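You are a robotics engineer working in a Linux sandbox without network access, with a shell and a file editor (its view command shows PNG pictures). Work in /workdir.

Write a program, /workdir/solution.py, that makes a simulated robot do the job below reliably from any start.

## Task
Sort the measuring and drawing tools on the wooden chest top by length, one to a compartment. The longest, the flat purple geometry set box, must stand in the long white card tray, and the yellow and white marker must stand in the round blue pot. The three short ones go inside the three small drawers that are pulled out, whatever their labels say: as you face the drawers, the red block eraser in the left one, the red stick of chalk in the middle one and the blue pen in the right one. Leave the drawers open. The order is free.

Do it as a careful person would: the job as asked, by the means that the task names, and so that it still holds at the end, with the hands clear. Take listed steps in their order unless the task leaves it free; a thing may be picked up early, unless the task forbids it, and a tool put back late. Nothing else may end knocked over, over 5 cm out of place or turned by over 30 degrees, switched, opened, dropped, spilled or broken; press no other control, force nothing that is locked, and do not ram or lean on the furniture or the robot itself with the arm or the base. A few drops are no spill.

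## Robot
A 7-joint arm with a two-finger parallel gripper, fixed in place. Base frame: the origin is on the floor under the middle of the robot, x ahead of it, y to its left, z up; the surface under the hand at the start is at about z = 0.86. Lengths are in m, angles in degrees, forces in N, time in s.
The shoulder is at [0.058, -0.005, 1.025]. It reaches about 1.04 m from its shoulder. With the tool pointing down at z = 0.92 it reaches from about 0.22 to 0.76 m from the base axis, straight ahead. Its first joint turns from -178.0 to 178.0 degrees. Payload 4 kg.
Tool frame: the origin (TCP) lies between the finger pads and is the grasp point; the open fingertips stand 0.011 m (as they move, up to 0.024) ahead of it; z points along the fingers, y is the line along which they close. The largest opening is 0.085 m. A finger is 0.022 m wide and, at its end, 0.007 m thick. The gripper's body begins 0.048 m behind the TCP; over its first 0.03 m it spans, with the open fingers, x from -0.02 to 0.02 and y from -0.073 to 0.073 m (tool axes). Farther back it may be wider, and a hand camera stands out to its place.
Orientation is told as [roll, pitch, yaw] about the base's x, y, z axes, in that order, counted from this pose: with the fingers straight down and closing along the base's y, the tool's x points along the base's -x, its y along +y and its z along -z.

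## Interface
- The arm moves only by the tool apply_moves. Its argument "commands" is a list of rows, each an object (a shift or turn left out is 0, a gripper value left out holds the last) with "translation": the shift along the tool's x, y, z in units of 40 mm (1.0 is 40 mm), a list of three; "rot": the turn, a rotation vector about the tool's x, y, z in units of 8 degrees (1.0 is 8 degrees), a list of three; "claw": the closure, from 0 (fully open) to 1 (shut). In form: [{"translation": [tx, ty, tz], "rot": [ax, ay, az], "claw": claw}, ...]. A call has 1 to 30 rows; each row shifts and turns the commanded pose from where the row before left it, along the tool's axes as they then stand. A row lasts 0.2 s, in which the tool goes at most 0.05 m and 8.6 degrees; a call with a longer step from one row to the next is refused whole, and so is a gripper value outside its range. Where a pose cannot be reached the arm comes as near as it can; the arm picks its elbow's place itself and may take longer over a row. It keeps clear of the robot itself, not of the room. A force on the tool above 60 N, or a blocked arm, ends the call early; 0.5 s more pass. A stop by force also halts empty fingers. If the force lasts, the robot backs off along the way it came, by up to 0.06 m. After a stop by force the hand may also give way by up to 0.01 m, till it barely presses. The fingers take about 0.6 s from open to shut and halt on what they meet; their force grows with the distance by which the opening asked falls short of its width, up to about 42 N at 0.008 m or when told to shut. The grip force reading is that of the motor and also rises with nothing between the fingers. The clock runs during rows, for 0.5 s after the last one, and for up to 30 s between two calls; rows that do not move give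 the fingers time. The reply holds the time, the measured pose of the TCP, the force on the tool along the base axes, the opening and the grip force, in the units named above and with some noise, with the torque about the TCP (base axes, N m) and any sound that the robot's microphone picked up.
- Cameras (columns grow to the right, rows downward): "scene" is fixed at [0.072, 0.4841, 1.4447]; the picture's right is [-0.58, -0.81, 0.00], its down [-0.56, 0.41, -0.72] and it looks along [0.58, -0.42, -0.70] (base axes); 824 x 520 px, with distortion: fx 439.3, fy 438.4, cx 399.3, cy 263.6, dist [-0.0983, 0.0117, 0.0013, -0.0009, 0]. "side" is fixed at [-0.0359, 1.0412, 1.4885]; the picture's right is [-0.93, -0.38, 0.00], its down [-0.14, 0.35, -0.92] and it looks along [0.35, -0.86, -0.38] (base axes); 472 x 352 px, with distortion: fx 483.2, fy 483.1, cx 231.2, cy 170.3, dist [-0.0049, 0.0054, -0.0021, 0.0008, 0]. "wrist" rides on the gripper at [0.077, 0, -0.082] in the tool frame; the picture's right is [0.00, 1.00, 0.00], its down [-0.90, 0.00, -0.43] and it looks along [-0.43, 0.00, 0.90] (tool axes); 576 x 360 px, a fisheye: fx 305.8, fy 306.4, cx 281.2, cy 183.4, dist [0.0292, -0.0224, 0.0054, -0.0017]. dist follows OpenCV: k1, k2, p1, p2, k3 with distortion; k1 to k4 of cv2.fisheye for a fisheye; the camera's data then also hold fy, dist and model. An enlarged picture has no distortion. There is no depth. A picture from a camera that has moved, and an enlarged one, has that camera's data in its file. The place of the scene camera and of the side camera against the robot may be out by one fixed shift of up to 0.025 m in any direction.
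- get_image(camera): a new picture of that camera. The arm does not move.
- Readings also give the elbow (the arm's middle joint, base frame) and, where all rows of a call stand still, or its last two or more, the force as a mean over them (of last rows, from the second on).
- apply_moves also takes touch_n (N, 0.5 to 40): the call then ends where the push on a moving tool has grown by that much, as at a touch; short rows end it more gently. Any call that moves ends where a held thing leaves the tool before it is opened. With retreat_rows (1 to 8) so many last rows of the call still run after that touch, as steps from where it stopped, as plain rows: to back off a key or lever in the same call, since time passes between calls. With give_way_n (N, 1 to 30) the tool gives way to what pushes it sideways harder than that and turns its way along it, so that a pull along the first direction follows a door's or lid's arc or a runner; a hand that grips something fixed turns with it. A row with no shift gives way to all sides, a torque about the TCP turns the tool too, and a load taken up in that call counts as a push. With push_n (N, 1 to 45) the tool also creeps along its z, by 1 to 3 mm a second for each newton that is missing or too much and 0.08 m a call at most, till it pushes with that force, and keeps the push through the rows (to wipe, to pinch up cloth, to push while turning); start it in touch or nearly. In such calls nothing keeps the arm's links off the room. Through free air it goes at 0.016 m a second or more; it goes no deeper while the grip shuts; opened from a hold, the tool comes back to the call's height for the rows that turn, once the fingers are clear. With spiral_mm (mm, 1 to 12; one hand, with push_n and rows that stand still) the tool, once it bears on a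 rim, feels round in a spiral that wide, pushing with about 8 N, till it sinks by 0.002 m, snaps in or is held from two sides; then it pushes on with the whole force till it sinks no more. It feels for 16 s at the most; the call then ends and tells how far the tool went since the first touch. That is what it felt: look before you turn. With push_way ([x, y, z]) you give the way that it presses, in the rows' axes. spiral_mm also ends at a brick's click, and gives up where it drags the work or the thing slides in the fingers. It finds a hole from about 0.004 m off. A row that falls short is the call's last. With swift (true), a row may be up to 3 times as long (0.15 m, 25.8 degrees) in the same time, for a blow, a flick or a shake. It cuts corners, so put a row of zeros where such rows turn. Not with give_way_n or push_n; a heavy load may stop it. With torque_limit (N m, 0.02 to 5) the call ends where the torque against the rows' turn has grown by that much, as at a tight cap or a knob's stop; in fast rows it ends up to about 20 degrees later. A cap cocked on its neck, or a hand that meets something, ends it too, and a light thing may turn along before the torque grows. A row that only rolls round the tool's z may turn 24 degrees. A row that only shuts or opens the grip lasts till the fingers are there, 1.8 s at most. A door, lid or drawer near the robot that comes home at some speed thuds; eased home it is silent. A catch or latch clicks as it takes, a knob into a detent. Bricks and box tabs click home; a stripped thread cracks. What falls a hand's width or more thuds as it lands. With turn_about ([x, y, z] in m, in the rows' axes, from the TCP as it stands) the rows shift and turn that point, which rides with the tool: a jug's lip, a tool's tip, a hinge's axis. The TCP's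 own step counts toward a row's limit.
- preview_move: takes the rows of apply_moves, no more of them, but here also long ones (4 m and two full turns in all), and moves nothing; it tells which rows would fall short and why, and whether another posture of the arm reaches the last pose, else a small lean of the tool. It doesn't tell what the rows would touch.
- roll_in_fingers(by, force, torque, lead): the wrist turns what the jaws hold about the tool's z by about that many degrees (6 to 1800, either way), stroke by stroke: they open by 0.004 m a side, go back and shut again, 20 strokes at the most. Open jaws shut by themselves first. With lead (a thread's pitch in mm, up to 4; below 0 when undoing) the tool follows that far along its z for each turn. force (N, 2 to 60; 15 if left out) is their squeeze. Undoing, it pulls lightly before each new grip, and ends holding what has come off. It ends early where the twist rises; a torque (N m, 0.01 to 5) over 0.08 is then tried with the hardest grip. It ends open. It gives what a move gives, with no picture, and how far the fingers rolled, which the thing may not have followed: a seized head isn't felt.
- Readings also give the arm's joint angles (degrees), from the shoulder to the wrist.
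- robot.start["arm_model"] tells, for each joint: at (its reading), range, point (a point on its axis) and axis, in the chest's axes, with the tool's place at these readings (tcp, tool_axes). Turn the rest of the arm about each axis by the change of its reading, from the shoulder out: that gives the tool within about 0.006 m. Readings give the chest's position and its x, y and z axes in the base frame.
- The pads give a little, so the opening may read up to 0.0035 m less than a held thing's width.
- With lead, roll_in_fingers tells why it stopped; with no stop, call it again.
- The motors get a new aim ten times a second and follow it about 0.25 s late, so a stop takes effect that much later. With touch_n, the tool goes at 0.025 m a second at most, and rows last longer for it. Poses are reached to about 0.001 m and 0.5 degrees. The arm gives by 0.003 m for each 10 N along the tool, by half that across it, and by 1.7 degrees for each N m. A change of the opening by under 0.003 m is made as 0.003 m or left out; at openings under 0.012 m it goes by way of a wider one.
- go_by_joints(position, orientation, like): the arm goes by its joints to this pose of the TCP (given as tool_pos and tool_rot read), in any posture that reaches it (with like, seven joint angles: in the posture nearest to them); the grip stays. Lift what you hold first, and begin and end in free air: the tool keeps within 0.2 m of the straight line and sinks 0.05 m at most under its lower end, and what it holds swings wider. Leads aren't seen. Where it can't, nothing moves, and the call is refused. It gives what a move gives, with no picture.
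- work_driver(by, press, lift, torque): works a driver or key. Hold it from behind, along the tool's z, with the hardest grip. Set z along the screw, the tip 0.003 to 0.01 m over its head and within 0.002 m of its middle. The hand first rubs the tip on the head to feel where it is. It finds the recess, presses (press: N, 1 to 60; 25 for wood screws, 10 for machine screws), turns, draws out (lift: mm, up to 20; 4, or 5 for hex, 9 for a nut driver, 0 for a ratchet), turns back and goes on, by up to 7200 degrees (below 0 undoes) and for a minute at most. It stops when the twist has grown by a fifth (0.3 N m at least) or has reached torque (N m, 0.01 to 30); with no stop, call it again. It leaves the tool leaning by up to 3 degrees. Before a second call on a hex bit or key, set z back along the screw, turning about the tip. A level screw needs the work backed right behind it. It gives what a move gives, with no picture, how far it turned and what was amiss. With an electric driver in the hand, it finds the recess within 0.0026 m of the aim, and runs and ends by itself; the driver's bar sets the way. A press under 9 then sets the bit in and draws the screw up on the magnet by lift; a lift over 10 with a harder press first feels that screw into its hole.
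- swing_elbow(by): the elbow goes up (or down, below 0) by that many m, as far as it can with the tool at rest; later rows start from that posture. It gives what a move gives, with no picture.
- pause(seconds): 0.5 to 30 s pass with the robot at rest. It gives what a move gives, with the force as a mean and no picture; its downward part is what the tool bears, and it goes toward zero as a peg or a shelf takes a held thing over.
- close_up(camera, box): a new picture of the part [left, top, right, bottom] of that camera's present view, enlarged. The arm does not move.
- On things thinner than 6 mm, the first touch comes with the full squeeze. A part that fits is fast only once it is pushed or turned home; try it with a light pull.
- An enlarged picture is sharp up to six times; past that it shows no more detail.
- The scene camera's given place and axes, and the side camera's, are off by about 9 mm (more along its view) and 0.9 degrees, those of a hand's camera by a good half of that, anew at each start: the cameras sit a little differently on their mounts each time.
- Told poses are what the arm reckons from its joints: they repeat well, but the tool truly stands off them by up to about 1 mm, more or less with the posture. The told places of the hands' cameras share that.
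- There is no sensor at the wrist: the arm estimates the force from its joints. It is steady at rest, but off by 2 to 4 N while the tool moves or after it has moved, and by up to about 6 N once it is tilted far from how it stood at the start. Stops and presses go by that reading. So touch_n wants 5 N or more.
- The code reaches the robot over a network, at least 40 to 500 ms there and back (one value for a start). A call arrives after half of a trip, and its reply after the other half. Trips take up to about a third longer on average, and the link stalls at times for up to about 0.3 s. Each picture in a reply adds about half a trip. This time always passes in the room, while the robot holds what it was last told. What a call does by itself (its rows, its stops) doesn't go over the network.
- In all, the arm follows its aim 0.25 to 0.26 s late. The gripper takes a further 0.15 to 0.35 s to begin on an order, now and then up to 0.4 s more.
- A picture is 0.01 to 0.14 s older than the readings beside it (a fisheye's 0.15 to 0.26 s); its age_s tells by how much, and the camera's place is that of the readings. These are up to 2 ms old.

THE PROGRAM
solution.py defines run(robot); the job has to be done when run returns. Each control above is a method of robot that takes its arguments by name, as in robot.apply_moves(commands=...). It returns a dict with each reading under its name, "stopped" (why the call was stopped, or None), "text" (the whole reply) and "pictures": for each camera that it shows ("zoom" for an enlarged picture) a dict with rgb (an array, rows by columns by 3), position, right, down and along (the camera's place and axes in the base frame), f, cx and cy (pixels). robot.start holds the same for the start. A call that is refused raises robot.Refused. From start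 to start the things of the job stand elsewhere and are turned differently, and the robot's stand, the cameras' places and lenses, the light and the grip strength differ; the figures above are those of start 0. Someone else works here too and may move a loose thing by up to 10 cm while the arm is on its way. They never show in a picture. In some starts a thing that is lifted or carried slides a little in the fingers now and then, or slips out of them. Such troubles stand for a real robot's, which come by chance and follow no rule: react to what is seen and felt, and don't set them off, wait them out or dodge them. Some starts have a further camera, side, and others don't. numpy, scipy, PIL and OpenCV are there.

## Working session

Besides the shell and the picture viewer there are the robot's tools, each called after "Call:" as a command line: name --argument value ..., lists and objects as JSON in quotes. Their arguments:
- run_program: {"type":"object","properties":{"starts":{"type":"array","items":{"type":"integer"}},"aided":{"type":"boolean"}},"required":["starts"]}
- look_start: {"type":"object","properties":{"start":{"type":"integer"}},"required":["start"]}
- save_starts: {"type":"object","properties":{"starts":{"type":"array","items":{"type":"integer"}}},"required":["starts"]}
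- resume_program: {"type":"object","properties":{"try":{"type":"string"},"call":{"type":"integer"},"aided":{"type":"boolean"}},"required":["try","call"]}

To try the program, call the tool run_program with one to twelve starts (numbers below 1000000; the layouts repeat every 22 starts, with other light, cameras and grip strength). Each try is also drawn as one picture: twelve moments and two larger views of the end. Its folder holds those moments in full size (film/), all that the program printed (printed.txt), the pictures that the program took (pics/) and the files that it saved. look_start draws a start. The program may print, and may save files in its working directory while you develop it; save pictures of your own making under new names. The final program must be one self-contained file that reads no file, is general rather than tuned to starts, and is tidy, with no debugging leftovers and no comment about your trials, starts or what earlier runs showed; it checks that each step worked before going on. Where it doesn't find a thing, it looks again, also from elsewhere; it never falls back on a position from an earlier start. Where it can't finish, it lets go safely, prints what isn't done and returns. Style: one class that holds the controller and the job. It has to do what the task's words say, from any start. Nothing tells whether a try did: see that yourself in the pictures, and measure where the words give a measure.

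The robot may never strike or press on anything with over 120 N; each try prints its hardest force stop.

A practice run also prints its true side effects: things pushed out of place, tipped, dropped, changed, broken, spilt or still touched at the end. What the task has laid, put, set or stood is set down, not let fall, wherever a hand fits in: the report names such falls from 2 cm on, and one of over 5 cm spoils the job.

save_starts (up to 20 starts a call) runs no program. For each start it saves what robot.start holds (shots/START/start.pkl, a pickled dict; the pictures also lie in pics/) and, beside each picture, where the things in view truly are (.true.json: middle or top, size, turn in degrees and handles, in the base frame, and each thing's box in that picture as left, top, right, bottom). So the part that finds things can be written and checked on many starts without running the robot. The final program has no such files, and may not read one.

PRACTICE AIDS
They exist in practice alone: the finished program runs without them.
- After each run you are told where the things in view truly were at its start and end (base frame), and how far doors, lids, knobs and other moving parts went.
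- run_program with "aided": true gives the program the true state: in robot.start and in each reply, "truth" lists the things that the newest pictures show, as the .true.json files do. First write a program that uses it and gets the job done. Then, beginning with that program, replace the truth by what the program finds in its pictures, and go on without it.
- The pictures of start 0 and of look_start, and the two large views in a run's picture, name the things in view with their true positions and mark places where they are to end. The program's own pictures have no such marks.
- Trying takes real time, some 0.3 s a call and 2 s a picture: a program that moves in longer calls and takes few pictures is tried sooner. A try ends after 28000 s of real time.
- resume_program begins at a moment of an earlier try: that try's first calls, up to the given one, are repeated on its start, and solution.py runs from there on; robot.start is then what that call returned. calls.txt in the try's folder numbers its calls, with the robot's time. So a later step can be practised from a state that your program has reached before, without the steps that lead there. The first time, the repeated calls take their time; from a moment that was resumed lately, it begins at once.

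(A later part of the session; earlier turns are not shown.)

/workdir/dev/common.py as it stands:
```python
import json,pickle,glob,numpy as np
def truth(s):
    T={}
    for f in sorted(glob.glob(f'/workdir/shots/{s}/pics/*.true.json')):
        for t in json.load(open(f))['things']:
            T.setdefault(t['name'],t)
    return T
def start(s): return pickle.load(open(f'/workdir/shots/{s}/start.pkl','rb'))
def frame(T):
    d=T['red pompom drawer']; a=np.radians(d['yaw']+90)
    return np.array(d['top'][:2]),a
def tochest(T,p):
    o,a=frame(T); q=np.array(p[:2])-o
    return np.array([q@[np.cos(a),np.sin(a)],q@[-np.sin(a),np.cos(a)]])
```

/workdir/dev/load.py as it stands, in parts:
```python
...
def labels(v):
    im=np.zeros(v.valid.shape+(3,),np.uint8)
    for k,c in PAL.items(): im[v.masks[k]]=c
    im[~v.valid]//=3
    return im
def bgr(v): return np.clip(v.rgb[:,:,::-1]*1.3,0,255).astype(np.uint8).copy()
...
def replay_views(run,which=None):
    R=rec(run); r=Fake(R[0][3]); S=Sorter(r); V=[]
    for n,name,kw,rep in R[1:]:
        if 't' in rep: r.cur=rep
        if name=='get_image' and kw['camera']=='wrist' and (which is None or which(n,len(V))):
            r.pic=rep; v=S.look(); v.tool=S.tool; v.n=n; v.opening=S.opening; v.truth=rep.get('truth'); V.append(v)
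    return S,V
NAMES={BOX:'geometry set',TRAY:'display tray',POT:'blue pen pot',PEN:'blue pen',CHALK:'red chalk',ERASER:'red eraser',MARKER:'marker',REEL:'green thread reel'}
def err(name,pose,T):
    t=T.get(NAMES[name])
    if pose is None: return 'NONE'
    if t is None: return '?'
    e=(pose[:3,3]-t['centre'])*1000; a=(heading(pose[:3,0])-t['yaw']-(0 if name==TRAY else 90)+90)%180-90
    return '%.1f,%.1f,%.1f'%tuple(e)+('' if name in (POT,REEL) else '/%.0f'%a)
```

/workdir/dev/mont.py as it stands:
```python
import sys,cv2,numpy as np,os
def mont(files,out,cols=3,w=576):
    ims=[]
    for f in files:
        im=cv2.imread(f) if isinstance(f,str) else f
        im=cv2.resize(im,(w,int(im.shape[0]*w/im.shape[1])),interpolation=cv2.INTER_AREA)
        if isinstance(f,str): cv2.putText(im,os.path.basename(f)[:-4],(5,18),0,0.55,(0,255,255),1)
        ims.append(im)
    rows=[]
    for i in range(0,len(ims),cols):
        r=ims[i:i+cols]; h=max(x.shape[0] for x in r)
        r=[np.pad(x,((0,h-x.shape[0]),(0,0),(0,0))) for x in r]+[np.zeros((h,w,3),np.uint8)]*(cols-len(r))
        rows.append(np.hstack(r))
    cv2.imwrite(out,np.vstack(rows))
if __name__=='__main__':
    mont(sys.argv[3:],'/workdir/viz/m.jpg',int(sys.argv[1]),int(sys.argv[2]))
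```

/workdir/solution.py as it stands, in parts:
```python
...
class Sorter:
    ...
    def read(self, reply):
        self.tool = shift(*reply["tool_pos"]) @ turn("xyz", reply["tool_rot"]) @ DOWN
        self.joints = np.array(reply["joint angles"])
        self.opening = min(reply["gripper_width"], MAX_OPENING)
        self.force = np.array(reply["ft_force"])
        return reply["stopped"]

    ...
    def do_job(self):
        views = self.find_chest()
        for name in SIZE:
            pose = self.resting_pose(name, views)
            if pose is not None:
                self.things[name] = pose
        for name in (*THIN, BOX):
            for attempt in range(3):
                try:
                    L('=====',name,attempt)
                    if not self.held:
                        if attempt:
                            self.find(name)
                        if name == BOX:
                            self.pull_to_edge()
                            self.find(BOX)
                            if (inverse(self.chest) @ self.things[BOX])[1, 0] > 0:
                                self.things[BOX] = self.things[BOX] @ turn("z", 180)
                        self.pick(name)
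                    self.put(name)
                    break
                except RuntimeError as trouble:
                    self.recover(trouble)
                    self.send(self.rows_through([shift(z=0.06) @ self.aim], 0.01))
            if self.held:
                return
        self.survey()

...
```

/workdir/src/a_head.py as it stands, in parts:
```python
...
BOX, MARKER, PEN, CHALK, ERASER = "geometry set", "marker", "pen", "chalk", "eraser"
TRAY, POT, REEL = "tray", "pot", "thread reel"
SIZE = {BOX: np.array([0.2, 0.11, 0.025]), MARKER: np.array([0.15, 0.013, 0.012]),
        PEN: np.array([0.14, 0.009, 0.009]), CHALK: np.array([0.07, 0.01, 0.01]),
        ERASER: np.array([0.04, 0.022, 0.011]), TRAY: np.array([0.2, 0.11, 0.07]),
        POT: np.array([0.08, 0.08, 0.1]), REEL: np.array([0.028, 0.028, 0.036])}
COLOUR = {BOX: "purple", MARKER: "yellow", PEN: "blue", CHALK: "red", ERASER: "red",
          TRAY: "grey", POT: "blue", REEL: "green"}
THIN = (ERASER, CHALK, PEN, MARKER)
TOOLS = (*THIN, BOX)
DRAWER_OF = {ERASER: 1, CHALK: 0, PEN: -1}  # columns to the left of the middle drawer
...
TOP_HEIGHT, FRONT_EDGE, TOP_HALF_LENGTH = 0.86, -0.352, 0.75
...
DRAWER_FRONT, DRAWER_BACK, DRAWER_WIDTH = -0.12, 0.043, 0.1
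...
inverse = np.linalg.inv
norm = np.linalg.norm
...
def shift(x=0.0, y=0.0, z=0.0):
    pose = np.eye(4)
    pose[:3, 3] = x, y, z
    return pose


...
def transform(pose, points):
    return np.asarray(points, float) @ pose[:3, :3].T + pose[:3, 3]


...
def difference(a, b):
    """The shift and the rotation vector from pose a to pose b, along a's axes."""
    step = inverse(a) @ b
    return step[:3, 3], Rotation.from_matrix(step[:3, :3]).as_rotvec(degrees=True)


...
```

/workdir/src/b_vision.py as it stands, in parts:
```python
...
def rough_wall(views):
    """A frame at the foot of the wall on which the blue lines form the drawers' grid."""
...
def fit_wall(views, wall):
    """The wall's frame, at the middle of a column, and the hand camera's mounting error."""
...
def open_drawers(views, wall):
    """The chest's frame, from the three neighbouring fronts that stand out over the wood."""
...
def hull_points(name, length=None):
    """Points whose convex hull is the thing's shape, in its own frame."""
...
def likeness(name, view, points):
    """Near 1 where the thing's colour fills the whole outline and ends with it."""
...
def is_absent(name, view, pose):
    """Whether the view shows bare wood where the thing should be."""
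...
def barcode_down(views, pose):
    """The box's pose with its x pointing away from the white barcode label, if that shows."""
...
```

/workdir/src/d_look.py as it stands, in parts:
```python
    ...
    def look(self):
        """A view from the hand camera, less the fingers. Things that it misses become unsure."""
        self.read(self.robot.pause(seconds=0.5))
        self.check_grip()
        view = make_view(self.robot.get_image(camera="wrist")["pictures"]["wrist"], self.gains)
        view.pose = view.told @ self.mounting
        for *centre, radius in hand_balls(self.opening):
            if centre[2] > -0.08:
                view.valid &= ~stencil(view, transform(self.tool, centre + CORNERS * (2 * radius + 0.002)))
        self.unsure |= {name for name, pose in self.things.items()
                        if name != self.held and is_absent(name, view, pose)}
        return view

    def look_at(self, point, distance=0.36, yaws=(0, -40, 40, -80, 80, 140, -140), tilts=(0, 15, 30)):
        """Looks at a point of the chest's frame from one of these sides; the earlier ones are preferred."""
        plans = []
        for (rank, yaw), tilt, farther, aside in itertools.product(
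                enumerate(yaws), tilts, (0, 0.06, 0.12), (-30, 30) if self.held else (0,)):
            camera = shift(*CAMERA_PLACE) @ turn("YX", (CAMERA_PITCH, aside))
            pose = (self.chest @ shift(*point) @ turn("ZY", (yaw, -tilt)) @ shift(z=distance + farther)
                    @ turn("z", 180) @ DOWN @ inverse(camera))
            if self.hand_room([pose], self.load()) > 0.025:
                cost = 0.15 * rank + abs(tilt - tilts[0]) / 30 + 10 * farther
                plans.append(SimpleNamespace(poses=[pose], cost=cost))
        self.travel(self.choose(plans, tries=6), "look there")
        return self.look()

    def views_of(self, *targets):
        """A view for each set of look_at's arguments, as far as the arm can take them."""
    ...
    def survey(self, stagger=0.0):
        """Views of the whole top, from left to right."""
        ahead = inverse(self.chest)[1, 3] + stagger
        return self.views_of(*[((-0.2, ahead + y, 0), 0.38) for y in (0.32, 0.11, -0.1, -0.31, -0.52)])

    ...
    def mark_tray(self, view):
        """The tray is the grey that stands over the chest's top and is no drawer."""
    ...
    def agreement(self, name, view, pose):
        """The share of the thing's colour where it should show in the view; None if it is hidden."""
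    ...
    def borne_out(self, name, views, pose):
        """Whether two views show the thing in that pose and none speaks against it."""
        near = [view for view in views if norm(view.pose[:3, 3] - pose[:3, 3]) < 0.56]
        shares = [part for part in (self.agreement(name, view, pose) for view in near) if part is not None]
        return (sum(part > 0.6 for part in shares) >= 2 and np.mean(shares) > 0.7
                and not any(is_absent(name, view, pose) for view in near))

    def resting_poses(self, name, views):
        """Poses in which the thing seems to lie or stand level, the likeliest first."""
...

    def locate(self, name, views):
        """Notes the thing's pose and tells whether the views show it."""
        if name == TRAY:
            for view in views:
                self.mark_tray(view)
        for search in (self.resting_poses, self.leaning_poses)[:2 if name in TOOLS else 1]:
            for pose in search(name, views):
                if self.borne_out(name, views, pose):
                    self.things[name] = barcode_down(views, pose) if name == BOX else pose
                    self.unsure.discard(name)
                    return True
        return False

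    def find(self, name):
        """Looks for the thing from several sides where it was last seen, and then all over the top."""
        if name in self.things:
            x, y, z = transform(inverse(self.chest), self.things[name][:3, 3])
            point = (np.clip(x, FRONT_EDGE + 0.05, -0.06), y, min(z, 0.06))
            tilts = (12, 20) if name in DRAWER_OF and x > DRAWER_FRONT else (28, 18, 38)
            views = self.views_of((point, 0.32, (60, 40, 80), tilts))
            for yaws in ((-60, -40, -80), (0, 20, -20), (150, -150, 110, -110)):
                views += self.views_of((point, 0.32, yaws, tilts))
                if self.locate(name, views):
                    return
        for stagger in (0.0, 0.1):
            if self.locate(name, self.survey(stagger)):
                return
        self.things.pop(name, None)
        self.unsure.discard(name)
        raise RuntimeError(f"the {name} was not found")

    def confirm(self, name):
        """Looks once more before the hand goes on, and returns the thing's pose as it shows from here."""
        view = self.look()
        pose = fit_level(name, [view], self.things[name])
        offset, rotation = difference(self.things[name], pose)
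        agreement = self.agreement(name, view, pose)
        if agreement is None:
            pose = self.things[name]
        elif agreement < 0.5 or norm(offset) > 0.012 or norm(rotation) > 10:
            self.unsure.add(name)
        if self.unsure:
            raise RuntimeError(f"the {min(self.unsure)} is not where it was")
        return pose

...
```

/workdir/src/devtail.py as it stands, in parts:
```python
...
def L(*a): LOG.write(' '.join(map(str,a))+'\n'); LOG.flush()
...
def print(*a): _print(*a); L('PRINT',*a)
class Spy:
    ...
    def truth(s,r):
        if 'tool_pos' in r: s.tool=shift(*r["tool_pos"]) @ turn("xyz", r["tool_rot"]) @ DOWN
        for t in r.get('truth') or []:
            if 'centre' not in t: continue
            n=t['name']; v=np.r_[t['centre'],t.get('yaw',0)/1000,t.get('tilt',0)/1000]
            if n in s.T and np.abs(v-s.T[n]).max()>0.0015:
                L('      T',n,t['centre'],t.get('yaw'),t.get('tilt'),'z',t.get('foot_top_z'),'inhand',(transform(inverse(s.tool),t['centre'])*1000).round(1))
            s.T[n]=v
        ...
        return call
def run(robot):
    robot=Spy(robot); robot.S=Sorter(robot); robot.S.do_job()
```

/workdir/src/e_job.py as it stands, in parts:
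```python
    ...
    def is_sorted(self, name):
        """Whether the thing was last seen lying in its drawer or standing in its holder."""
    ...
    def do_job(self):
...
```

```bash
        """Whether the thing was last seen lying in its drawer or standing in its holder."""
        if name == self.held or name in self.unsure or not {name, HOLDER_OF.get(name, name)} <= set(self.things):
            return False
        if name in DRAWER_OF:
            pose = inverse(self.chest @ shift(y=DRAWER_OF[name] * COLUMN)) @ self.things[name]
            top = transform(pose, CORNERS * SIZE[name])[:, 2].max()
            return pose[0, 3] > DRAWER_FRONT and abs(pose[1, 3]) < DRAWER_WIDTH / 2 and top < DRAWER_RIM - 0.01
        holder = HOLDER_OF[name]
        pose = inverse(self.things[holder]) @ self.things[name]
        if abs(pose[2, 0]) < (0.97 if name == BOX else 0.7) or pose[2, 3] > 0.08:
            return False
        at_rim = pose[:3, 3] + pose[:3, 0] * (SIZE[holder][2] / 2 - pose[2, 3]) / pose[2, 0]
        return norm(at_rim[:2] / SIZE[holder][:2]) < 0.5

    def recover(self, name):
        """Gets the hand back into free air after a step that went wrong."""
        doubtful = HOLDER_OF.get(name) if self.held else name
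        if doubtful in self.things:
            self.unsure.add(doubtful)
        self.back_out()
        if self.held and not self.grips(self.held):
            self.let_go()
        if not self.held:
            self.set_opening(MAX_OPENING)

    def sort(self, name):
        """Works on the thing until it is seen in its compartment, or the attempts are used up."""
        for _ in range(ATTEMPTS):
            try:
                for other in SIZE:
                    if other in self.unsure or other in (name, HOLDER_OF.get(name)) and other not in self.things:
                        self.find(other)
                if self.is_sorted(name):
                    return
                if not self.held:
                    self.pick(name)
                if not (self.put(self.home_paths(name)) or self.put(self.spare_paths(name))):
                    raise RuntimeError(f"there is no clear way to put the {name} down")
            except RuntimeError as trouble:
                print(f"Trying again: {trouble}.")
                self.recover(name)
                if name not in self.things:
                    return
        self.free_hand()

    def free_hand(self):
        """Sets down what is still held: on a free spot, or else on whatever lies below."""
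        try:
            if self.held:
                self.unsure.clear()
                self.put(self.spare_paths(self.held))
        except RuntimeError:
            self.recover(self.held)
        if self.held:
            self.send(self.rows_through([shift(z=-0.3) @ self.aim], 0.004), touch_n=7)
            self.let_go()
            self.set_opening(self.opening + 0.012)
            self.back_out()
            self.set_opening(MAX_OPENING)

    def do_job(self):
        try:
            views = self.find_chest()
        except RuntimeError as trouble:
            print(f"Nothing is sorted: {trouble}.")
            return
        self.unsure = {name for name in (TRAY, POT, BOX, REEL, *THIN) if not self.locate(name, views)} - {REEL}
        for _ in range(ROUNDS):
            left = [name for name in TOOLS if not self.is_sorted(name)]
            if not left:
                break
            for name in left:
                self.sort(name)
            self.survey()
        self.views_of(((-0.25, inverse(self.chest)[1, 3], 0), 0.45))
        for name in TOOLS:
            if not self.is_sorted(name):
                print(f"Not done: the {name} was not seen in its compartment.")
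E
python3 - <<'E'
s=open('a_head.py').read()
s=s.replace("# The furniture, in","PULL_OPENING = 0.06  # the spread of the fingertips that slide it there\nATTEMPTS, ROUNDS = 7, 3\n\n# The furniture, in").replace("under it\n\nPULL","under it\nPULL")
open('a_head.py','w').write(s)
E
cd ..; sed -i "s/if 't' in rep: r.cur=rep/if 't' in rep: r.cur=rep/; s/v=S.look(); v.n=n;/v=S.look(); v.tool=S.tool; v.n=n;/" dev/load.py
cat > /tmp/s.py <<'E'
import sys,time; sys.path.insert(0,'/workdir/dev')
from load import *
for run in sys.argv[1:]:
    s=int(run.split('start')[1]); S,V=replay_views(run,lambda n,k:k<8)
    fit=fit_wall(V,rough_wall(V)); S.chest=open_drawers(V,fit[0]); S.mounting=fit[1]
    o,r=difference(true_chest(s),S.chest); out=[]; t=time.time()
    for name in (TRAY, POT, BOX, REEL, *THIN):
        S.locate(name,V[3:]); out.append(name[:3]+' '+err(name,S.things.get(name),truth(s%22)))
    print(run,(o*1000).round(1),r.round(2)[2],' | '.join(out),'boxdir %.0f'%heading((inverse(S.chest)@S.things[BOX])[:3,0]),'%.0fs'%(time.time()-t))
E
python3 /tmp/s.py 010_start{1,2,3,5,7,9}
```

```text
010_start1 [-0.7 -1.1  0. ] -0.04 tra 0.2,-1.2,-0.0/-0 | pot 2.2,-0.1,-0.0 | geo -0.2,-1.8,0.5/-0 | thr NONE | era 0.6,-0.5,0.5/-0 | cha 0.9,-0.3,-0.0/-0 | pen -3.0,0.5,0.5/-0 | mar -0.4,0.0,-0.0/-1 boxdir -90 2s
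010_start2 [-1.8  0.1  0. ] 0.02 tra 0.2,-1.6,-0.0/0 | pot -0.3,-1.4,-0.0 | geo 0.7,-1.2,0.5/0 | thr NONE | era 0.6,-1.1,0.5/-0 | cha 0.7,-0.9,-0.0/-1 | pen 1.3,-2.2,0.5/-0 | mar 0.4,-1.2,-0.0/1 boxdir -90 3s
010_start3 [-2.5 -1.1  0. ] 0.01 tra 0.7,-0.6,-0.0/0 | pot 0.2,-0.2,-0.0 | geo -0.0,-2.8,0.5/-0 | thr NONE | era 1.7,-1.6,0.5/-1 | cha 0.5,-0.5,-0.0/-0 | pen -1.6,-0.9,0.5/0 | mar -0.1,-0.6,-0.0/0 boxdir -90 3s
010_start5 [-1.6 -0.4  0. ] 0.01 tra -0.5,-0.7,-0.0/0 | pot NONE | geo -0.1,-1.0,0.5/0 | thr NONE | era -0.4,-0.6,0.5/1 | cha -0.0,-1.4,-0.0/-0 | pen -0.9,1.8,0.5/-0 | mar -0.1,-0.8,-0.0/-0 boxdir -90 2s
010_start7 [-1.2  0.2  0. ] 0.05 tra 0.2,0.0,-0.0/-0 | pot 1.4,1.3,-0.0 | geo 0.5,-0.1,0.5/0 | thr NONE | era 0.9,-0.1,0.5/-0 | cha -0.3,-0.4,-0.0/-1 | pen -1.6,2.6,0.5/-0 | mar 0.2,0.1,-0.0/-0 boxdir -90 2s
010_start9 [-1.8  1.1  0. ] 0.12 tra -0.4,1.0,-0.0/-0 | pot -1.6,1.0,-0.0 | geo -0.9,0.7,0.5/0 | thr NONE | era -1.8,0.4,0.5/0 | cha -1.5,1.3,-0.0/-0 | pen -3.0,-0.7,0.5/0 | mar -1.4,0.3,-0.0/-0 boxdir -90 2s
```

```bash
cd /workdir; cat > /tmp/s2.py <<'E'
import sys,time; sys.path.insert(0,'/workdir/dev')
from load import *
from mont import mont
ims=[]
for run in sys.argv[1:]:
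    s=int(run.split('start')[1]); S,V=replay_views(run,lambda n,k:k<8)
    fit=fit_wall(V,rough_wall(V)); S.chest=open_drawers(V,fit[0]); S.mounting=fit[1]
    for name in (POT,REEL):
        P=shift(*truth(s)[NAMES[POT]]['centre']) if name==POT else S.chest@shift(-0.172,0.433,0.018)
        print(name,[(round(likeness(name,v,transform(P,hull_points(name))),2),S.agreement(name,v,P),is_absent(name,v,P)) for v in V[3:6]])
        print([transform(inverse(S.chest),p[:3,3]) for p in S.resting_poses(name,V[3:])])
    ims+=[bgr(V[3])[80:420,130:730],labels(V[3])[80:420,130:730]]
mont(ims,'/workdir/viz/m.jpg',2,600)
E
python3 /tmp/s2.py 010_start{1,5}
```

```text
pot [(np.float64(0.94), np.float64(1.0), np.False_), (np.float64(0.53), np.float64(0.72), np.False_), (np.float64(0.0), None, np.False_)]
[array([-0.1618,  0.3091,  0.05  ])]
thread reel [(np.float64(0.93), np.float64(1.0), np.False_), (np.float64(0.0), None, np.False_), (0.0, None, np.False_)]
[array([-0.1694,  0.4335,  0.018 ])]
pot [(np.float64(0.99), np.float64(1.0), np.False_), (np.float64(0.36), None, np.True_), (np.float64(0.0), None, np.False_)]
[array([-0.1567,  0.3607,  0.05  ])]
thread reel [(np.float64(0.93), np.float64(1.0), np.False_), (np.float64(0.0), None, np.False_), (0.0, None, np.False_)]
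[array([-0.1698,  0.4325,  0.018 ])]
```

View /workdir/viz/m.jpg

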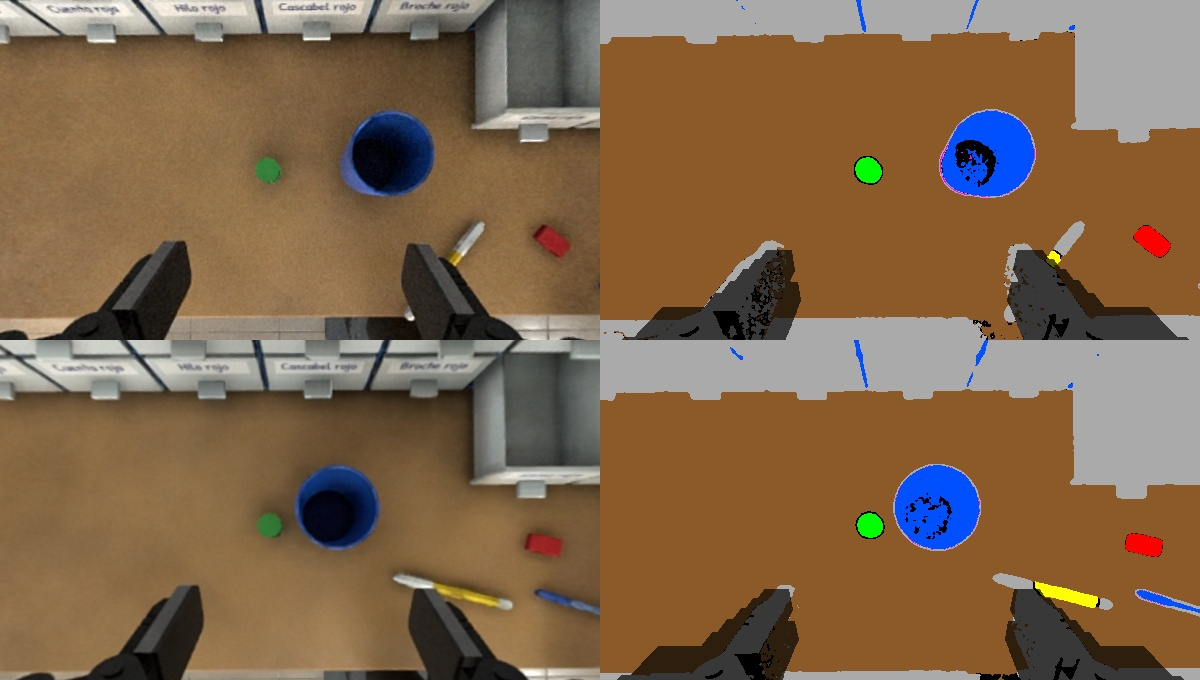

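```bash
cd /workdir/src; python3 - <<'E'
s=open('d_look.py').read()
s=s.replace("(2 * radius + 0.002)","(2 * radius + 0.008)").replace("0.15 * rank","0.3 * rank")
s=s.replace('''        return (sum(part > 0.6 for part in shares) >= 2 and np.mean(shares) > 0.7
''','''        return (sum(part > 0.6 for part in shares) >= (2 if name in TOOLS else 1) and np.mean(shares) > 0.7
''').replace("Whether two views show the thing in that pose and none speaks against it.","Whether the views show the thing in that pose (a tool: two of them) and none speaks against it.")
a=s.index("    def locate("); b=s.index("    def confirm(")
s=s[:a]+'''    def locate(self, name, views):
        """Notes the thing's likeliest pose in the views, and tells whether they bear it out."""
        if name == TRAY:
            for view in views:
                self.mark_tray(view)
        self.unsure.add(name)
        for search in (self.resting_poses, self.leaning_poses)[:2 if name in TOOLS else 1]:
            for pose in search(name, views):
                self.things.setdefault(name, pose)
                if self.borne_out(name, views, pose):
                    self.things[name] = barcode_down(views, pose) if name == BOX else pose
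                    self.unsure.discard(name)
                    return True
        return False

    def look_round(self, name):
        """Looks from several sides where the thing should be; if it is not there, that place is forgotten."""
        if name in self.things:
            x, y, z = transform(inverse(self.chest), self.things[name][:3, 3])
            point = (np.clip(x, FRONT_EDGE + 0.05, -0.06), y, min(z, 0.06))
            tilts = (12, 20, 28) if name in DRAWER_OF and x > DRAWER_FRONT else (28, 18, 38)
            views = self.views_of((point, 0.32, (60, 40, 80), tilts))
            for yaws in ((-60, -40, -80), (0, 20, -20), (150, -150, 110, -110)):
                views += self.views_of((point, 0.32, yaws, tilts))
                if self.locate(name, views):
                    return True
            del self.things[name]
        return False

    def find(self, name):
        """Looks for the thing where it was last seen, and then all over the top."""
        if self.look_round(name):
            return
        for stagger in (0.0, 0.1):
            if self.locate(name, self.survey(stagger)) or self.look_round(name):
                return
        self.unsure.discard(name)
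        raise RuntimeError(f"the {name} was not found")

'''+s[b:]
open('d_look.py','w').write(s)
s=open('e_job.py').read()
s=s.replace('''        self.unsure = {name for name in (TRAY, POT, BOX, REEL, *THIN) if not self.locate(name, views)} - {REEL}
''','''        for name in SIZE:
            self.locate(name, views)
''')
open('e_job.py','w').write(s)
s=open('a_head.py').read()
a=s.index("SIZE = {"); b=s.index("COLOUR = {")
s=s[:a]+'''SIZE = {BOX: np.array([0.2, 0.11, 0.025]), TRAY: np.array([0.2, 0.11, 0.07]),
        POT: np.array([0.08, 0.08, 0.1]), REEL: np.array([0.028, 0.028, 0.036]),
        MARKER: np.array([0.15, 0.013, 0.012]), PEN: np.array([0.14, 0.009, 0.009]),
        CHALK: np.array([0.07, 0.01, 0.01]), ERASER: np.array([0.04, 0.022, 0.011])}
'''+s[b:]
open('a_head.py','w').write(s)
s=open('devtail.py').read()
s=s[:s.index("def run(robot)")]+'''NAMES={BOX:'geometry set',TRAY:'display tray',POT:'blue pen pot',PEN:'blue pen',CHALK:'red chalk',ERASER:'red eraser',MARKER:'marker',REEL:'green thread reel'}
class Dev(Sorter):
    def snap(s,tag):
        d={k:v for k,v in s.__dict__.items() if k!='robot'}; pickle.dump(d,open('state_%03d_%s.pkl'%(s.robot.n,tag),'wb'))
    def locate(s,name,views):
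        s.snap('locate'); r=super().locate(name,views); p=s.things.get(name); t=s.robot.T.get(NAMES[name])
        L('@ locate',name,len(views),r,*(() if p is None else ((transform(inverse(s.chest),p[:3,3])*1000).round(),'rise %.0f'%np.degrees(np.arcsin(np.clip(p[2,0],-1,1))),'err',None if t is None else ((p[:3,3]-t[:3])*1000).round(1),'sorted' if name in TOOLS and s.is_sorted(name) else ''))); return r
    def check_hold(s):
        s.snap('hold'); r=super().check_hold(); t=s.robot.T.get(NAMES[s.held])
        L('@ hold',s.held,'%.1f'%(r*1000),(s.in_hand[:3,3]*1000).round(1),None if t is None else (transform(inverse(s.tool),t[:3])*1000).round(1)); return r
    def look(s):
        u=set(s.unsure); v=super().look()
        if s.unsure-u: L('@ ABSENT',s.unsure-u); s.snap('absent')
        return v
    def pick(s,name): L('@ ===== pick',name); s.snap('pick'); super().pick(name)
    def put(s,paths): s.snap('put'); r=super().put(paths); L('@ put',r); return r
    def confirm(s,name):
        s.snap('confirm'); p=super().confirm(name); t=s.robot.T.get(NAMES[name]); o,r=difference(s.things[name],p)
        L('@ confirm',(o*1000).round(1),'%.1f'%norm(r),'err',None if t is None else ((p[:3,3]-t[:3])*1000).round(1)); return p
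    def travel(s,plan,purpose):
        if plan and 'look' not in purpose: L('@ travel',purpose,'cost %.1f'%plan.cost)
        super().travel(plan,purpose)
def run(robot):
    robot=Spy(robot); robot.S=Dev(robot); robot.S.do_job()
'''
open('devtail.py','w').write(s)
E
cat > /workdir/mk.sh <<'E'
cd /workdir/src; cat ?_*.py devtail.py $1 > ../solution.py; python3 -m py_compile ../solution.py
E
sh ../mk.sh
```

```text
(no output)
```

Call:
run_program --starts '[0,5]' --aided true

```text
start 0: the program ran to its end; ended at 1507 s after 615 calls; force stops 0; side effects: none; picture: runs/013_start0/film.png
truly, at the start (base frame, m): geometry set middle [0.33, -0.4, 0.872], turned 0.0 degrees; display tray middle [0.511, -0.355, 0.895], turned -134.0 degrees; red chalk middle [0.425, -0.152, 0.865], turned 63.0 degrees; red pompom drawer top [0.587, -0.033, 0.871], turned -90.0 degrees; red eraser middle [0.4, -0.011, 0.865], turned -18.0 degrees; red eraser drawer top [0.587, 0.092, 0.871], turned -90.0 degrees; marker middle [0.399, 0.205, 0.866], turned -80.0 degrees; blue pen pot middle [0.413, 0.315, 0.91], turned 44.0 degrees; blue pen middle [0.323, -0.061, 0.864], turned -98.0 degrees; red chalk drawer top [0.587, -0.158, 0.871], turned -90.0 degrees; pink magnet drawer middle [0.684, -0.283, 1.188], slid to 0.0 (shut 0.0, open 0.12); yellow magnet drawer middle [0.684, -0.283, 1.113], slid to 0.0 (shut 0.0, open 0.12); white magnet drawer middle [0.684, -0.283, 1.263], slid to 0.0 (shut 0.0, open 0.12); green magnet drawer middle [0.684, -0.283, 1.038], slid to 0.0 (shut 0.0, open 0.12); pink chalk drawer middle [0.684, -0.158, 1.188], slid to 0.0 (shut 0.0, open 0.12); yellow chalk drawer middle [0.684, -0.158, 1.113], slid to 0.0 (shut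 0.0, open 0.12)
truly, at the end (base frame, m): geometry set middle [0.512, -0.355, 0.964], turned 22.0 degrees; display tray middle [0.511, -0.355, 0.895], turned -134.0 degrees; red chalk middle [0.558, -0.035, 0.876], turned 91.0 degrees; red pompom drawer top [0.587, -0.033, 0.871], turned -90.0 degrees; red eraser middle [0.559, 0.093, 0.877], turned 90.0 degrees; red eraser drawer top [0.587, 0.092, 0.871], turned -90.0 degrees; marker middle [0.399, 0.205, 0.866], turned -80.0 degrees; blue pen pot middle [0.413, 0.315, 0.91], turned 44.0 degrees; blue pen middle [0.583, -0.147, 0.876], turned 114.0 degrees; red chalk drawer top [0.587, -0.158, 0.871], turned -90.0 degrees; pink pompom drawer middle [0.684, -0.033, 1.188], slid to 0.0 (shut 0.0, open 0.12); white pompom drawer middle [0.684, -0.033, 1.263], slid to 0.0 (shut 0.0, open 0.12); pink eraser drawer middle [0.684, 0.092, 1.188], slid to 0.0 (shut 0.0, open 0.12); yellow pompom drawer middle [0.684, -0.033, 1.113], slid to 0.0 (shut 0.0, open 0.12); white eraser drawer middle [0.684, 0.092, 1.263], slid to 0.0 (shut 0.0, open 0.12); yellow eraser drawer middle [0.684, 0.092, 1.113], slid to 0.0 (shut 0.0, open 0.12)
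truly, parts that move: pink magnet drawer slides from 0 (shut) to 120 (open) mm: 0 at the start, 0 to 0 on the way, 0 at the end; yellow magnet drawer slides from 0 (shut) to 120 (open) mm: 0 at the start, 0 to 0 on the way, 0 at the end; white magnet drawer slides from 0 (shut) to 120 (open) mm: 0 at the start, 0 to 0 on the way, 0 at the end; green magnet drawer slides from 0 (shut) to 120 (open) mm: 0 at the start, 0 to 0 on the way, 0 at the end; pink chalk drawer slides from 0 (shut) to 120 (open) mm: 0 at the start, 0 to 0 on the way, 0 at the end; yellow chalk drawer slides from 0 (shut) to 120 (open) mm: 0 at the start, 0 to 0 on the way, 0 at the end; green chalk drawer slides from 0 (shut) to 120 (open) mm: 0 at the start, 0 to 0 on the way, 0 at the end; white pompom drawer slides from 0 (shut) to 120 (open) mm: 0 at the start, 0 to 0 on the way, 0 at the end
Trying again: the marker is not where it was.
Trying again: the marker is not where it was.
Trying again: the marker is not where it was.
Trying again: the marker is not where it was.
Trying again: the marker is not where it was.
Trying again: the marker is not where it was.
Trying again: the marker is not where it was.
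Trying again: the marker is not where it was.
Trying again: the marker is not where it was.
Trying again: the marker is not where it was.
Trying again: the marker is not where it was.
Trying again: the marker is not where it was.
Trying again: the marker is not where it was.
Trying again: the marker is not where it was.
Trying again: the marker is not where it was.
Trying again: the marker is not where it was.
Trying again: the marker is not where it was.
Trying again: the marker is not where it was.
Trying again: the marker is not where it was.
Trying again: the marker is not where it was.
Trying again: the marker is not where it was.
Not done: the marker was not seen in its compartment.

start 5: the program ran to its end; ended at 912 s after 407 calls; force stops 0; side effects: none; picture: runs/013_start5/film.png
truly, at the start (base frame, m): geometry set middle [0.587, -0.049, 0.872], turned 45.0 degrees; display tray middle [0.699, 0.108, 0.895], turned -50.0 degrees; red chalk middle [0.448, 0.178, 0.865], turned 44.0 degrees; red pompom drawer top [0.508, 0.392, 0.871], turned -45.0 degrees; red eraser middle [0.329, 0.343, 0.865], turned 32.0 degrees; red eraser drawer top [0.42, 0.48, 0.871], turned -45.0 degrees; marker middle [0.206, 0.385, 0.866], turned 31.0 degrees; blue pen pot middle [0.165, 0.56, 0.91], turned -52.0 degrees; blue pen middle [0.313, 0.245, 0.864], turned 28.0 degrees; red chalk drawer top [0.597, 0.304, 0.871], turned -45.0 degrees; pink pompom drawer middle [0.577, 0.461, 1.188], slid to 0.0 (shut 0.0, open 0.12); pink chalk drawer middle [0.666, 0.373, 1.188], slid to 0.0 (shut 0.0, open 0.12); white pompom drawer middle [0.577, 0.461, 1.263], slid to 0.0 (shut 0.0, open 0.12); yellow pompom drawer middle [0.577, 0.461,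 1.113], slid to 0.0 (shut 0.0, open 0.12); white chalk drawer middle [0.666, 0.373, 1.263], slid to 0.0 (shut 0.0, open 0.12); yellow chalk drawer middle [0.666, 0.373, 1.113], slid to 0.0 (shut 0.0, open 0.12)
truly, at the end (base frame, m): geometry set middle [0.7, 0.107, 0.964], turned -26.0 degrees; display tray middle [0.699, 0.108, 0.895], turned -50.0 degrees; red chalk middle [0.494, 0.372, 0.876], turned -44.0 degrees; red pompom drawer top [0.509, 0.392, 0.871], turned -45.0 degrees; red eraser middle [0.403, 0.461, 0.877], turned -45.0 degrees; red eraser drawer top [0.42, 0.48, 0.871], turned -45.0 degrees; marker middle [0.161, 0.582, 0.939], turned 66.0 degrees; blue pen pot middle [0.165, 0.559, 0.91], turned -52.0 degrees; blue pen middle [0.584, 0.301, 0.876], turned -20.0 degrees; red chalk drawer top [0.597, 0.304, 0.871], turned -45.0 degrees; pink eraser drawer middle [0.489, 0.549, 1.188], slid to 0.0 (shut 0.0, open 0.12); white eraser drawer middle [0.489, 0.549, 1.263], slid to 0.0 (shut 0.0, open 0.12); pink pompom drawer middle [0.577, 0.461, 1.188], slid to 0.0 (shut 0.0, open 0.12); yellow eraser drawer middle [0.489, 0.549, 1.113], slid to 0.0 (shut 0.0, open 0.12); white pompom drawer middle [0.577, 0.461, 1.263], slid to 0.0 (shut 0.0, open 0.12); yellow pompom drawer middle [0.577, 0.461, 1.113], slid to 0.0 (shut 0.0, open 0.12)
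truly, parts that move: pink pompom drawer slides from 0 (shut) to 120 (open) mm: 0 at the start, 0 to 0 on the way, 0 at the end; pink chalk drawer slides from 0 (shut) to 120 (open) mm: 0 at the start, 0 to 0 on the way, 0 at the end; white pompom drawer slides from 0 (shut) to 120 (open) mm: 0 at the start, 0 to 0 on the way, 0 at the end; yellow pompom drawer slides from 0 (shut) to 120 (open) mm: 0 at the start, 0 to 0 on the way, 0 at the end; white chalk drawer slides from 0 (shut) to 120 (open) mm: 0 at the start, 0 to 0 on the way, 0 at the end; yellow chalk drawer slides from 0 (shut) to 120 (open) mm: 0 at the start, 0 to 0 on the way, 0 at the end; pink magnet drawer slides from 0 (shut) to 120 (open) mm: 0 at the start, 0 to 0 on the way, 0 at the end; yellow magnet drawer slides from 0 (shut) to 120 (open) mm: 0 at the start, 0 to 0 on the way, 0 at the end
Trying again: the chalk slipped out of the fingers.
Trying again: the pen slipped out of the fingers.
Trying again: no surface was felt.
Trying again: the marker did not come down as it should.
Trying again: the marker did not come down as it should.
Skipping a look: the marker slipped out of the fingers.
Skipping a look: there is no clear way to look there.
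```

```bash
cd /workdir; for d in $(ls -d runs/* | tail -2); do echo $d; grep -E '^@|PRINT|cpu[0-9]{2}' $d/log.txt | cut -c1-120 | tail -n +9; done
```

```text
runs/013_start0
@ ===== pick eraser
@ travel take the eraser cost 0.0
@ confirm [-1.1  1.1  0. ] 0.1 err [-0.4  0.2  0.5]
@ confirm [-1.8 -0.   0. ] 1.6 err [-0.9 -1.5  0.5]
@ travel put the eraser down cost 2.4
@ hold eraser 0.8 [-0.6 -0.1 21.7] [-0.2 -0.6 22. ]
@ put True
@ locate eraser 2 True [-61. 126.  15.] rise 0 err [-0.4  1.4 -1.5] sorted
@ ===== pick chalk
@ travel take the chalk cost 0.0
@ confirm [0.8 0.7 0. ] 0.0 err [ 0.3  0.1 -0. ]
@ confirm [-0.7  0.2  0. ] 0.2 err [ 0.9 -0.3 -0. ]
@ travel put the chalk down cost 1.7
@ hold chalk 0.6 [-0.2 -0.1 22.3] [-0.  -0.8 21.7]
@ put True
@ locate chalk 2 True [-62.  -2.  15.] rise 0 err [ 0.6  1.5 -1. ] sorted
@ ===== pick pen
@ travel take the pen cost 0.6
@ confirm [ 2.1 -0.4  0. ] 0.4 err [-0.3  1.2  0.5]
@ confirm [ 1.4 -0.   0. ] 0.1 err [-1.7  1.4  0.5]
@ travel put the pen down cost 3.1
@ hold pen 2.4 [ 1.1  0.5 24.9] [ 0.9 -0.3 25.9]
@ put True
@ locate pen 2 True [ -38. -114.   14.] rise 0 err [-0.8  1.3 -1.5] sorted
@ ===== pick marker
@ travel take the marker cost 1.3
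@ confirm [-1.7  1.2  0. ] 0.3 err [ 2.   0.3 -0. ]
PRINT Trying again: the marker is not where it was.
@ locate marker 2 True [-221.  238.    6.] rise 0 err [-0.1  0.8 -0. ] 
@ ===== pick marker
@ travel take the marker cost 1.3
@ confirm [-1.7  1.   0. ] 0.5 err [ 1.8  0.1 -0. ]
PRINT Trying again: the marker is not where it was.
@ locate marker 2 True [-220.  238.    6.] rise 0 err [ 0.1  1.1 -0. ] 
@ ===== pick marker
@ travel take the marker cost 0.7
@ confirm [-2.4  1.3  0. ] 0.4 err [ 2.7  0.3 -0. ]
PRINT Trying again: the marker is not where it was.
@ locate marker 2 True [-221.  238.    6.] rise 0 err [-0.5  1.  -0. ] 
@ ===== pick marker
@ travel take the marker cost 1.3
@ confirm [-2.2  1.3  0. ] 0.3 err [ 2.   0.1 -0. ]
PRINT Trying again: the marker is not where it was.
@ locate marker 2 True [-221.  238.    6.] rise 0 err [-0.2  0.9 -0. ] 
@ ===== pick marker
@ travel take the marker cost 1.3
@ confirm [-1.8  0.9  0. ] 0.4 err [ 1.7  0.3 -0. ]
PRINT Trying again: the marker is not where it was.
@ locate marker 2 True [-221.  238.    6.] rise 0 err [-0.3  0.9 -0. ] 
@ ===== pick marker
@ travel take the marker cost 1.3
@ confirm [-1.8  1.3  0. ] 0.4 err [ 1.7 -0.  -0. ]
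PRINT Trying again: the marker is not where it was.
@ locate marker 2 True [-222.  238.    6.] rise 0 err [-0.9  0.9 -0. ] 
@ ===== pick marker
@ travel take the marker cost 1.3
@ confirm [-2.7  1.2  0. ] 0.3 err [ 2.   0.3 -0. ]
PRINT Trying again: the marker is not where it was.
@ locate marker 2 True [-222.  237.    6.] rise 0 err [-0.9  0.7 -0. ] 
@ ===== pick geometry set
@ travel slide the geometry set to the edge cost 0.5
@ confirm [ 0.5 -0.2  0. ] 0.0 err [0.5 0.4 0.5]
@ confirm [0.4 0.2 0. ] 0.1 err [0.9 0.4 0.5]
@ locate geometry set 2 True [-333. -368.   12.] rise 0 err [0.8 0.9 0.5] 
@ travel take the geometry set cost 0.0
@ confirm [  0.6 -10.2   0. ] 0.6 err [-9.3  0.4  0.5]
@ confirm [-0.1 -2.   0. ] 0.6 err [-1.2  1.   0.5]
@ travel put the geometry set down cost 0.5
@ hold geometry set 2.3 [-39.5  -0.5  47.6] [-39.1   0.6  47. ]
@ hold geometry set 1.7 [-39.6  -0.   46.8] [-39.6   0.1  46.4]
@ put True
@ locate geometry set 2 True [-106. -325.  100.] rise 90 err [ 2.4 -1.7 -4. ] sorted
@ ===== pick marker
@ travel take the marker cost 1.3
@ confirm [-2.2  0.8  0. ] 0.1 err [ 1.4  0.3 -0. ]
PRINT Trying again: the marker is not where it was.
@ locate marker 2 True [-221.  238.    6.] rise 0 err [-0.2  1.3 -0. ] 
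@ ===== pick marker
@ travel take the marker cost 0.7
@ confirm [-2.5  1.2  0. ] 0.4 err [ 2.5  0.5 -0. ]
PRINT Trying again: the marker is not where it was.
@ locate marker 2 True [-221.  238.    6.] rise 0 err [-0.6  1.  -0. ] 
@ ===== pick marker
@ travel take the marker cost 1.3
@ confirm [-2.2  1.2  0. ] 0.1 err [ 1.8  0.2 -0. ]
PRINT Trying again: the marker is not where it was.
@ locate marker 2 True [-221.  238.    6.] rise 0 err [-0.3  0.8 -0. ] 
@ ===== pick marker
@ travel take the marker cost 1.3
@ confirm [-2.   0.8  0. ] 0.1 err [ 1.8  0.4 -0. ]
PRINT Trying again: the marker is not where it was.
@ locate marker 2 True [-221.  238.    6.] rise 0 err [-0.5  0.8 -0. ] 
@ ===== pick marker
@ travel take the marker cost 1.3
@ confirm [-2.  1.  0.] 0.2 err [ 1.6  0.2 -0. ]
PRINT Trying again: the marker is not where it was.
@ locate marker 2 True [-221.  238.    6.] rise 0 err [ 0.   1.3 -0. ] 
@ ===== pick marker
@ travel take the marker cost 1.3
@ confirm [-1.5  1.5  0. ] 0.0 err [ 1.7  0.1 -0. ]
PRINT Trying again: the marker is not where it was.
@ locate marker 2 True [-221.  238.    6.] rise 0 err [-0.3  0.9 -0. ] 
@ ===== pick marker
@ travel take the marker cost 1.3
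@ confirm [-2.2  1.   0. ] 0.5 err [ 2.1  0.3 -0. ]
PRINT Trying again: the marker is not where it was.
@ locate marker 2 True [-221.  238.    6.] rise 0 err [-0.2  1.  -0. ] 
@ ===== pick marker
@ travel take the marker cost 1.3
@ confirm [-1.4  1.1  0. ] 0.2 err [ 1.4  0.1 -0. ]
PRINT Trying again: the marker is not where it was.
@ locate marker 2 True [-221.  238.    6.] rise 0 err [-0.2  1.  -0. ] 
@ ===== pick marker
@ travel take the marker cost 1.3
@ confirm [-2.2  1.   0. ] 0.2 err [ 2.2  0.5 -0. ]
PRINT Trying again: the marker is not where it was.
@ locate marker 2 True [-221.  238.    6.] rise 0 err [-0.8  0.9 -0. ] 
@ ===== pick marker
@ travel take the marker cost 1.3
@ confirm [-2.1  0.8  0. ] 0.4 err [ 1.4  0.5 -0. ]
PRINT Trying again: the marker is not where it was.
@ locate marker 2 True [-221.  238.    6.] rise 0 err [-0.4  0.8 -0. ] 
@ ===== pick marker
@ travel take the marker cost 1.3
@ confirm [-2.1  0.6  0. ] 0.3 err [ 1.8  0.6 -0. ]
PRINT Trying again: the marker is not where it was.
@ locate marker 2 True [-221.  238.    6.] rise 0 err [-0.3  1.  -0. ] 
@ ===== pick marker
@ travel take the marker cost 1.3
@ confirm [-1.8  1.1  0. ] 0.3 err [ 1.8  0.3 -0. ]
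PRINT Trying again: the marker is not where it was.
@ locate marker 2 True [-221.  238.    6.] rise 0 err [-0.5  1.  -0. ] 
@ ===== pick marker
@ travel take the marker cost 1.3
@ confirm [-2.3  1.   0. ] 0.2 err [ 1.9  0.4 -0. ]
PRINT Trying again: the marker is not where it was.
@ locate marker 2 True [-221.  238.    6.] rise 0 err [-0.5  0.7 -0. ] 
@ ===== pick marker
@ travel take the marker cost 1.3
@ confirm [-2.3  0.9  0. ] 0.2 err [ 1.9  0.3 -0. ]
PRINT Trying again: the marker is not where it was.
PRINT Not done: the marker was not seen in its compartment.
runs/013_start5
@ ===== pick eraser
@ travel take the eraser cost 0.0
@ confirm [0.4 1.9 0. ] 1.0 err [-1.2 -1.1  0.5]
@ confirm [0.8 0.1 0. ] 0.9 err [-1.8 -0.5  0.5]
@ travel put the eraser down cost 2.4
@ hold eraser 1.0 [-0.7 -0.4 21.8] [-2.9 -0.7 21.8]
@ put True
@ locate eraser 2 True [-60. 124.  15.] rise 0 err [-0.8 -0.8 -1.5] sorted
@ ===== pick chalk
@ travel take the chalk cost 0.0
@ confirm [ 2.9 -0.1  0. ] 0.5 err [-1.   0.7 -0. ]
@ confirm [ 0.1 -0.   0. ] 0.1 err [-1.   0.8 -0. ]
@ travel put the chalk down cost 1.7
PRINT Trying again: the chalk slipped out of the fingers.
@ locate chalk 2 True [-246. -100.    5.] rise 0 err [-0.1 -0.  -0. ] 
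@ ===== pick chalk
@ travel take the chalk cost 0.0
@ confirm [ 1.4 -1.1  0. ] 0.3 err [-0.5  1.7 -0. ]
@ confirm [-0.5  0.1  0. ] 0.2 err [-0.2  1.3 -0. ]
@ travel put the chalk down cost 1.7
@ hold chalk 0.9 [-0.2 -0.4 22.3] [-2.1  0.3 22.5]
@ put True
@ locate chalk 2 True [-59.  -3.  15.] rise 0 err [-0.8 -0.8 -1. ] sorted
@ ===== pick pen
@ travel take the pen cost 0.0
@ confirm [2.7 2.6 0. ] 0.0 err [-5.   5.3  0.5]
@ confirm [ 1.4 -0.3  0. ] 0.1 err [-5.4  6.7  0.5]
PRINT Trying again: the pen slipped out of the fingers.
@ locate pen 2 True [-274.   32.    4.] rise 0 err [-2.1  3.   0.5] 
@ ===== pick pen
@ travel take the pen cost 0.0
@ confirm [3.6 1.5 0. ] 0.1 err [-5.1  5.5  0.5]
@ confirm [ 1.2 -0.2  0. ] 0.2 err [-5.4  6.7  0.5]
@ travel put the pen down cost 2.6
@ hold pen 2.7 [-10.1   0.1  32.6] [-4.5 -0.7 28.6]
PRINT Trying again: no surface was felt.
@ travel put the pen down cost 2.6
@ hold pen 15.4 [-10.1  -0.2  29.6] [-6.3 -0.8 29.1]
@ travel put the pen down cost 3.3
@ hold pen 8.1 [-11.8  -0.2  28.8] [-5.2 -0.7 28.9]
@ put False
@ travel put the pen down cost 0.0
@ hold pen 6.2 [-13.5   0.1  28.1] [-5.4 -0.6 28.7]
@ travel put the pen down cost 0.0
@ hold pen 5.3 [-14.2  -0.1  27.3] [-4.8 -0.8 29.4]
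@ travel put the pen down cost 0.0
@ hold pen 3.8 [-15.    0.2  26.7] [-5.  -0.6 28.4]
@ put True
@ locate pen 2 True [-256. -146.    4.] rise 0 err [0.1 2.1 0.5] 
@ ===== pick pen
@ travel take the pen cost 0.0
@ confirm [4.3 1.9 0. ] 0.1 err [-1.8  6.4  0.5]
@ confirm [ 1.1 -0.2  0. ] 0.3 err [-1.6  7.4  0.5]
@ travel put the pen down cost 2.6
@ hold pen 6.0 [-11.6  -0.8  32.8] [-3.9 -1.8 28.2]
@ travel put the pen down cost 2.7
@ hold pen 3.4 [-13.   -0.4  32.9] [-4.  -0.7 28.5]
@ put True
@ locate pen 2 True [ -38. -114.   14.] rise 0 err [ 2.8  6.9 -1.5] sorted
@ ===== pick marker
@ travel take the marker cost 0.0
@ confirm [3.2 2.8 0. ] 0.3 err [-3.  -0.1 -0. ]
@ confirm [ 0.1 -0.6  0. ] 0.2 err [-2.6  0.3 -0. ]
@ travel put the marker down cost 0.1
@ hold marker 4.9 [-37.2  -0.8  44.4] [-33.2   0.1  44.3]
@ travel put the marker down cost 0.1
@ hold marker 1.8 [-38.7  -1.   45.2] [-33.    0.2  44.5]
@ ABSENT {'pot'}
@ hold marker 11.0 [-36.4  -0.5  48.7] [-33.3   0.4  44. ]
PRINT Trying again: the marker did not come down as it should.
@ locate pot 2 True [-157.  361.   50.] rise 0 err [ 0.6 -1.  -0. ] 
@ travel put the marker down cost 0.1
@ hold marker 12.1 [-38.5  -0.2  44.5] [-33.8  -0.5  43.8]
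@ travel put the marker down cost 0.1
@ hold marker 1.3 [-38.9  -0.4  44.2] [-33.7  -0.8  43.7]
@ ABSENT {'pot'}
@ hold marker 12.0 [-35.5  -0.2  47.4] [-33.7  -0.5  43.5]
PRINT Trying again: the marker did not come down as it should.
PRINT Skipping a look: the marker slipped out of the fingers.
@ locate pot 1 True [-156.  364.   50.] rise 0 err [-0.6  1.7 -0. ] 
@ locate marker 2 True [-120.  316.    6.] rise 0 err [-0.5 -1.5 -0. ] 
@ ===== pick marker
@ travel take the marker cost 0.7
@ confirm [-2.3 -1.2  0. ] 0.2 err [-1.1  1.1 -0. ]
@ confirm [0. 0. 0.] 0.0 err [-1.1  1.1 -0. ]
@ travel put the marker down cost 0.1
@ hold marker 2.9 [-42.9   0.   50.9] [-41.1   0.7  51. ]
@ hold marker 0.5 [-43.2  -0.   51.3] [-41.6   1.1  51. ]
@ put True
PRINT Skipping a look: there is no clear way to look there.
@ locate marker 1 False [-152.  378.   78.] rise -81 err [-3.5 -7.3 -1.4] 
@ locate marker 2 True [-140.  391.   77.] rise -87 err [-4.4 10.1 -1.6] sorted
@ ===== pick geometry set
@ travel slide the geometry set to the edge cost 0.5
@ confirm [-3.2 -1.5  0. ] 0.2 err [-2.7 -0.1  0.5]
@ confirm [-3.3 -1.   0. ] 0.1 err [-2.4  0.3  0.5]
@ locate geometry set 2 True [-334. -379.   12.] rise 0 err [-0.5 -0.   0.5] 
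@ travel take the geometry set cost 0.0
@ confirm [ 1.  -6.5  0. ] 0.4 err [-4.4 -5.3  0.5]
@ confirm [ 0.9 -2.3  0. ] 0.0 err [-1.5 -2.3  0.5]
@ travel put the geometry set down cost 0.5
@ hold geometry set 3.8 [-41.3  -0.5  46.3] [-40.9   0.7  48. ]
@ hold geometry set 0.8 [-41.2  -0.9  46.7] [-40.    0.3  49. ]
@ put True
@ locate geometry set 2 True [ -99. -336.  100.] rise 90 err [ 0.8  1.6 -4. ] sorted
```

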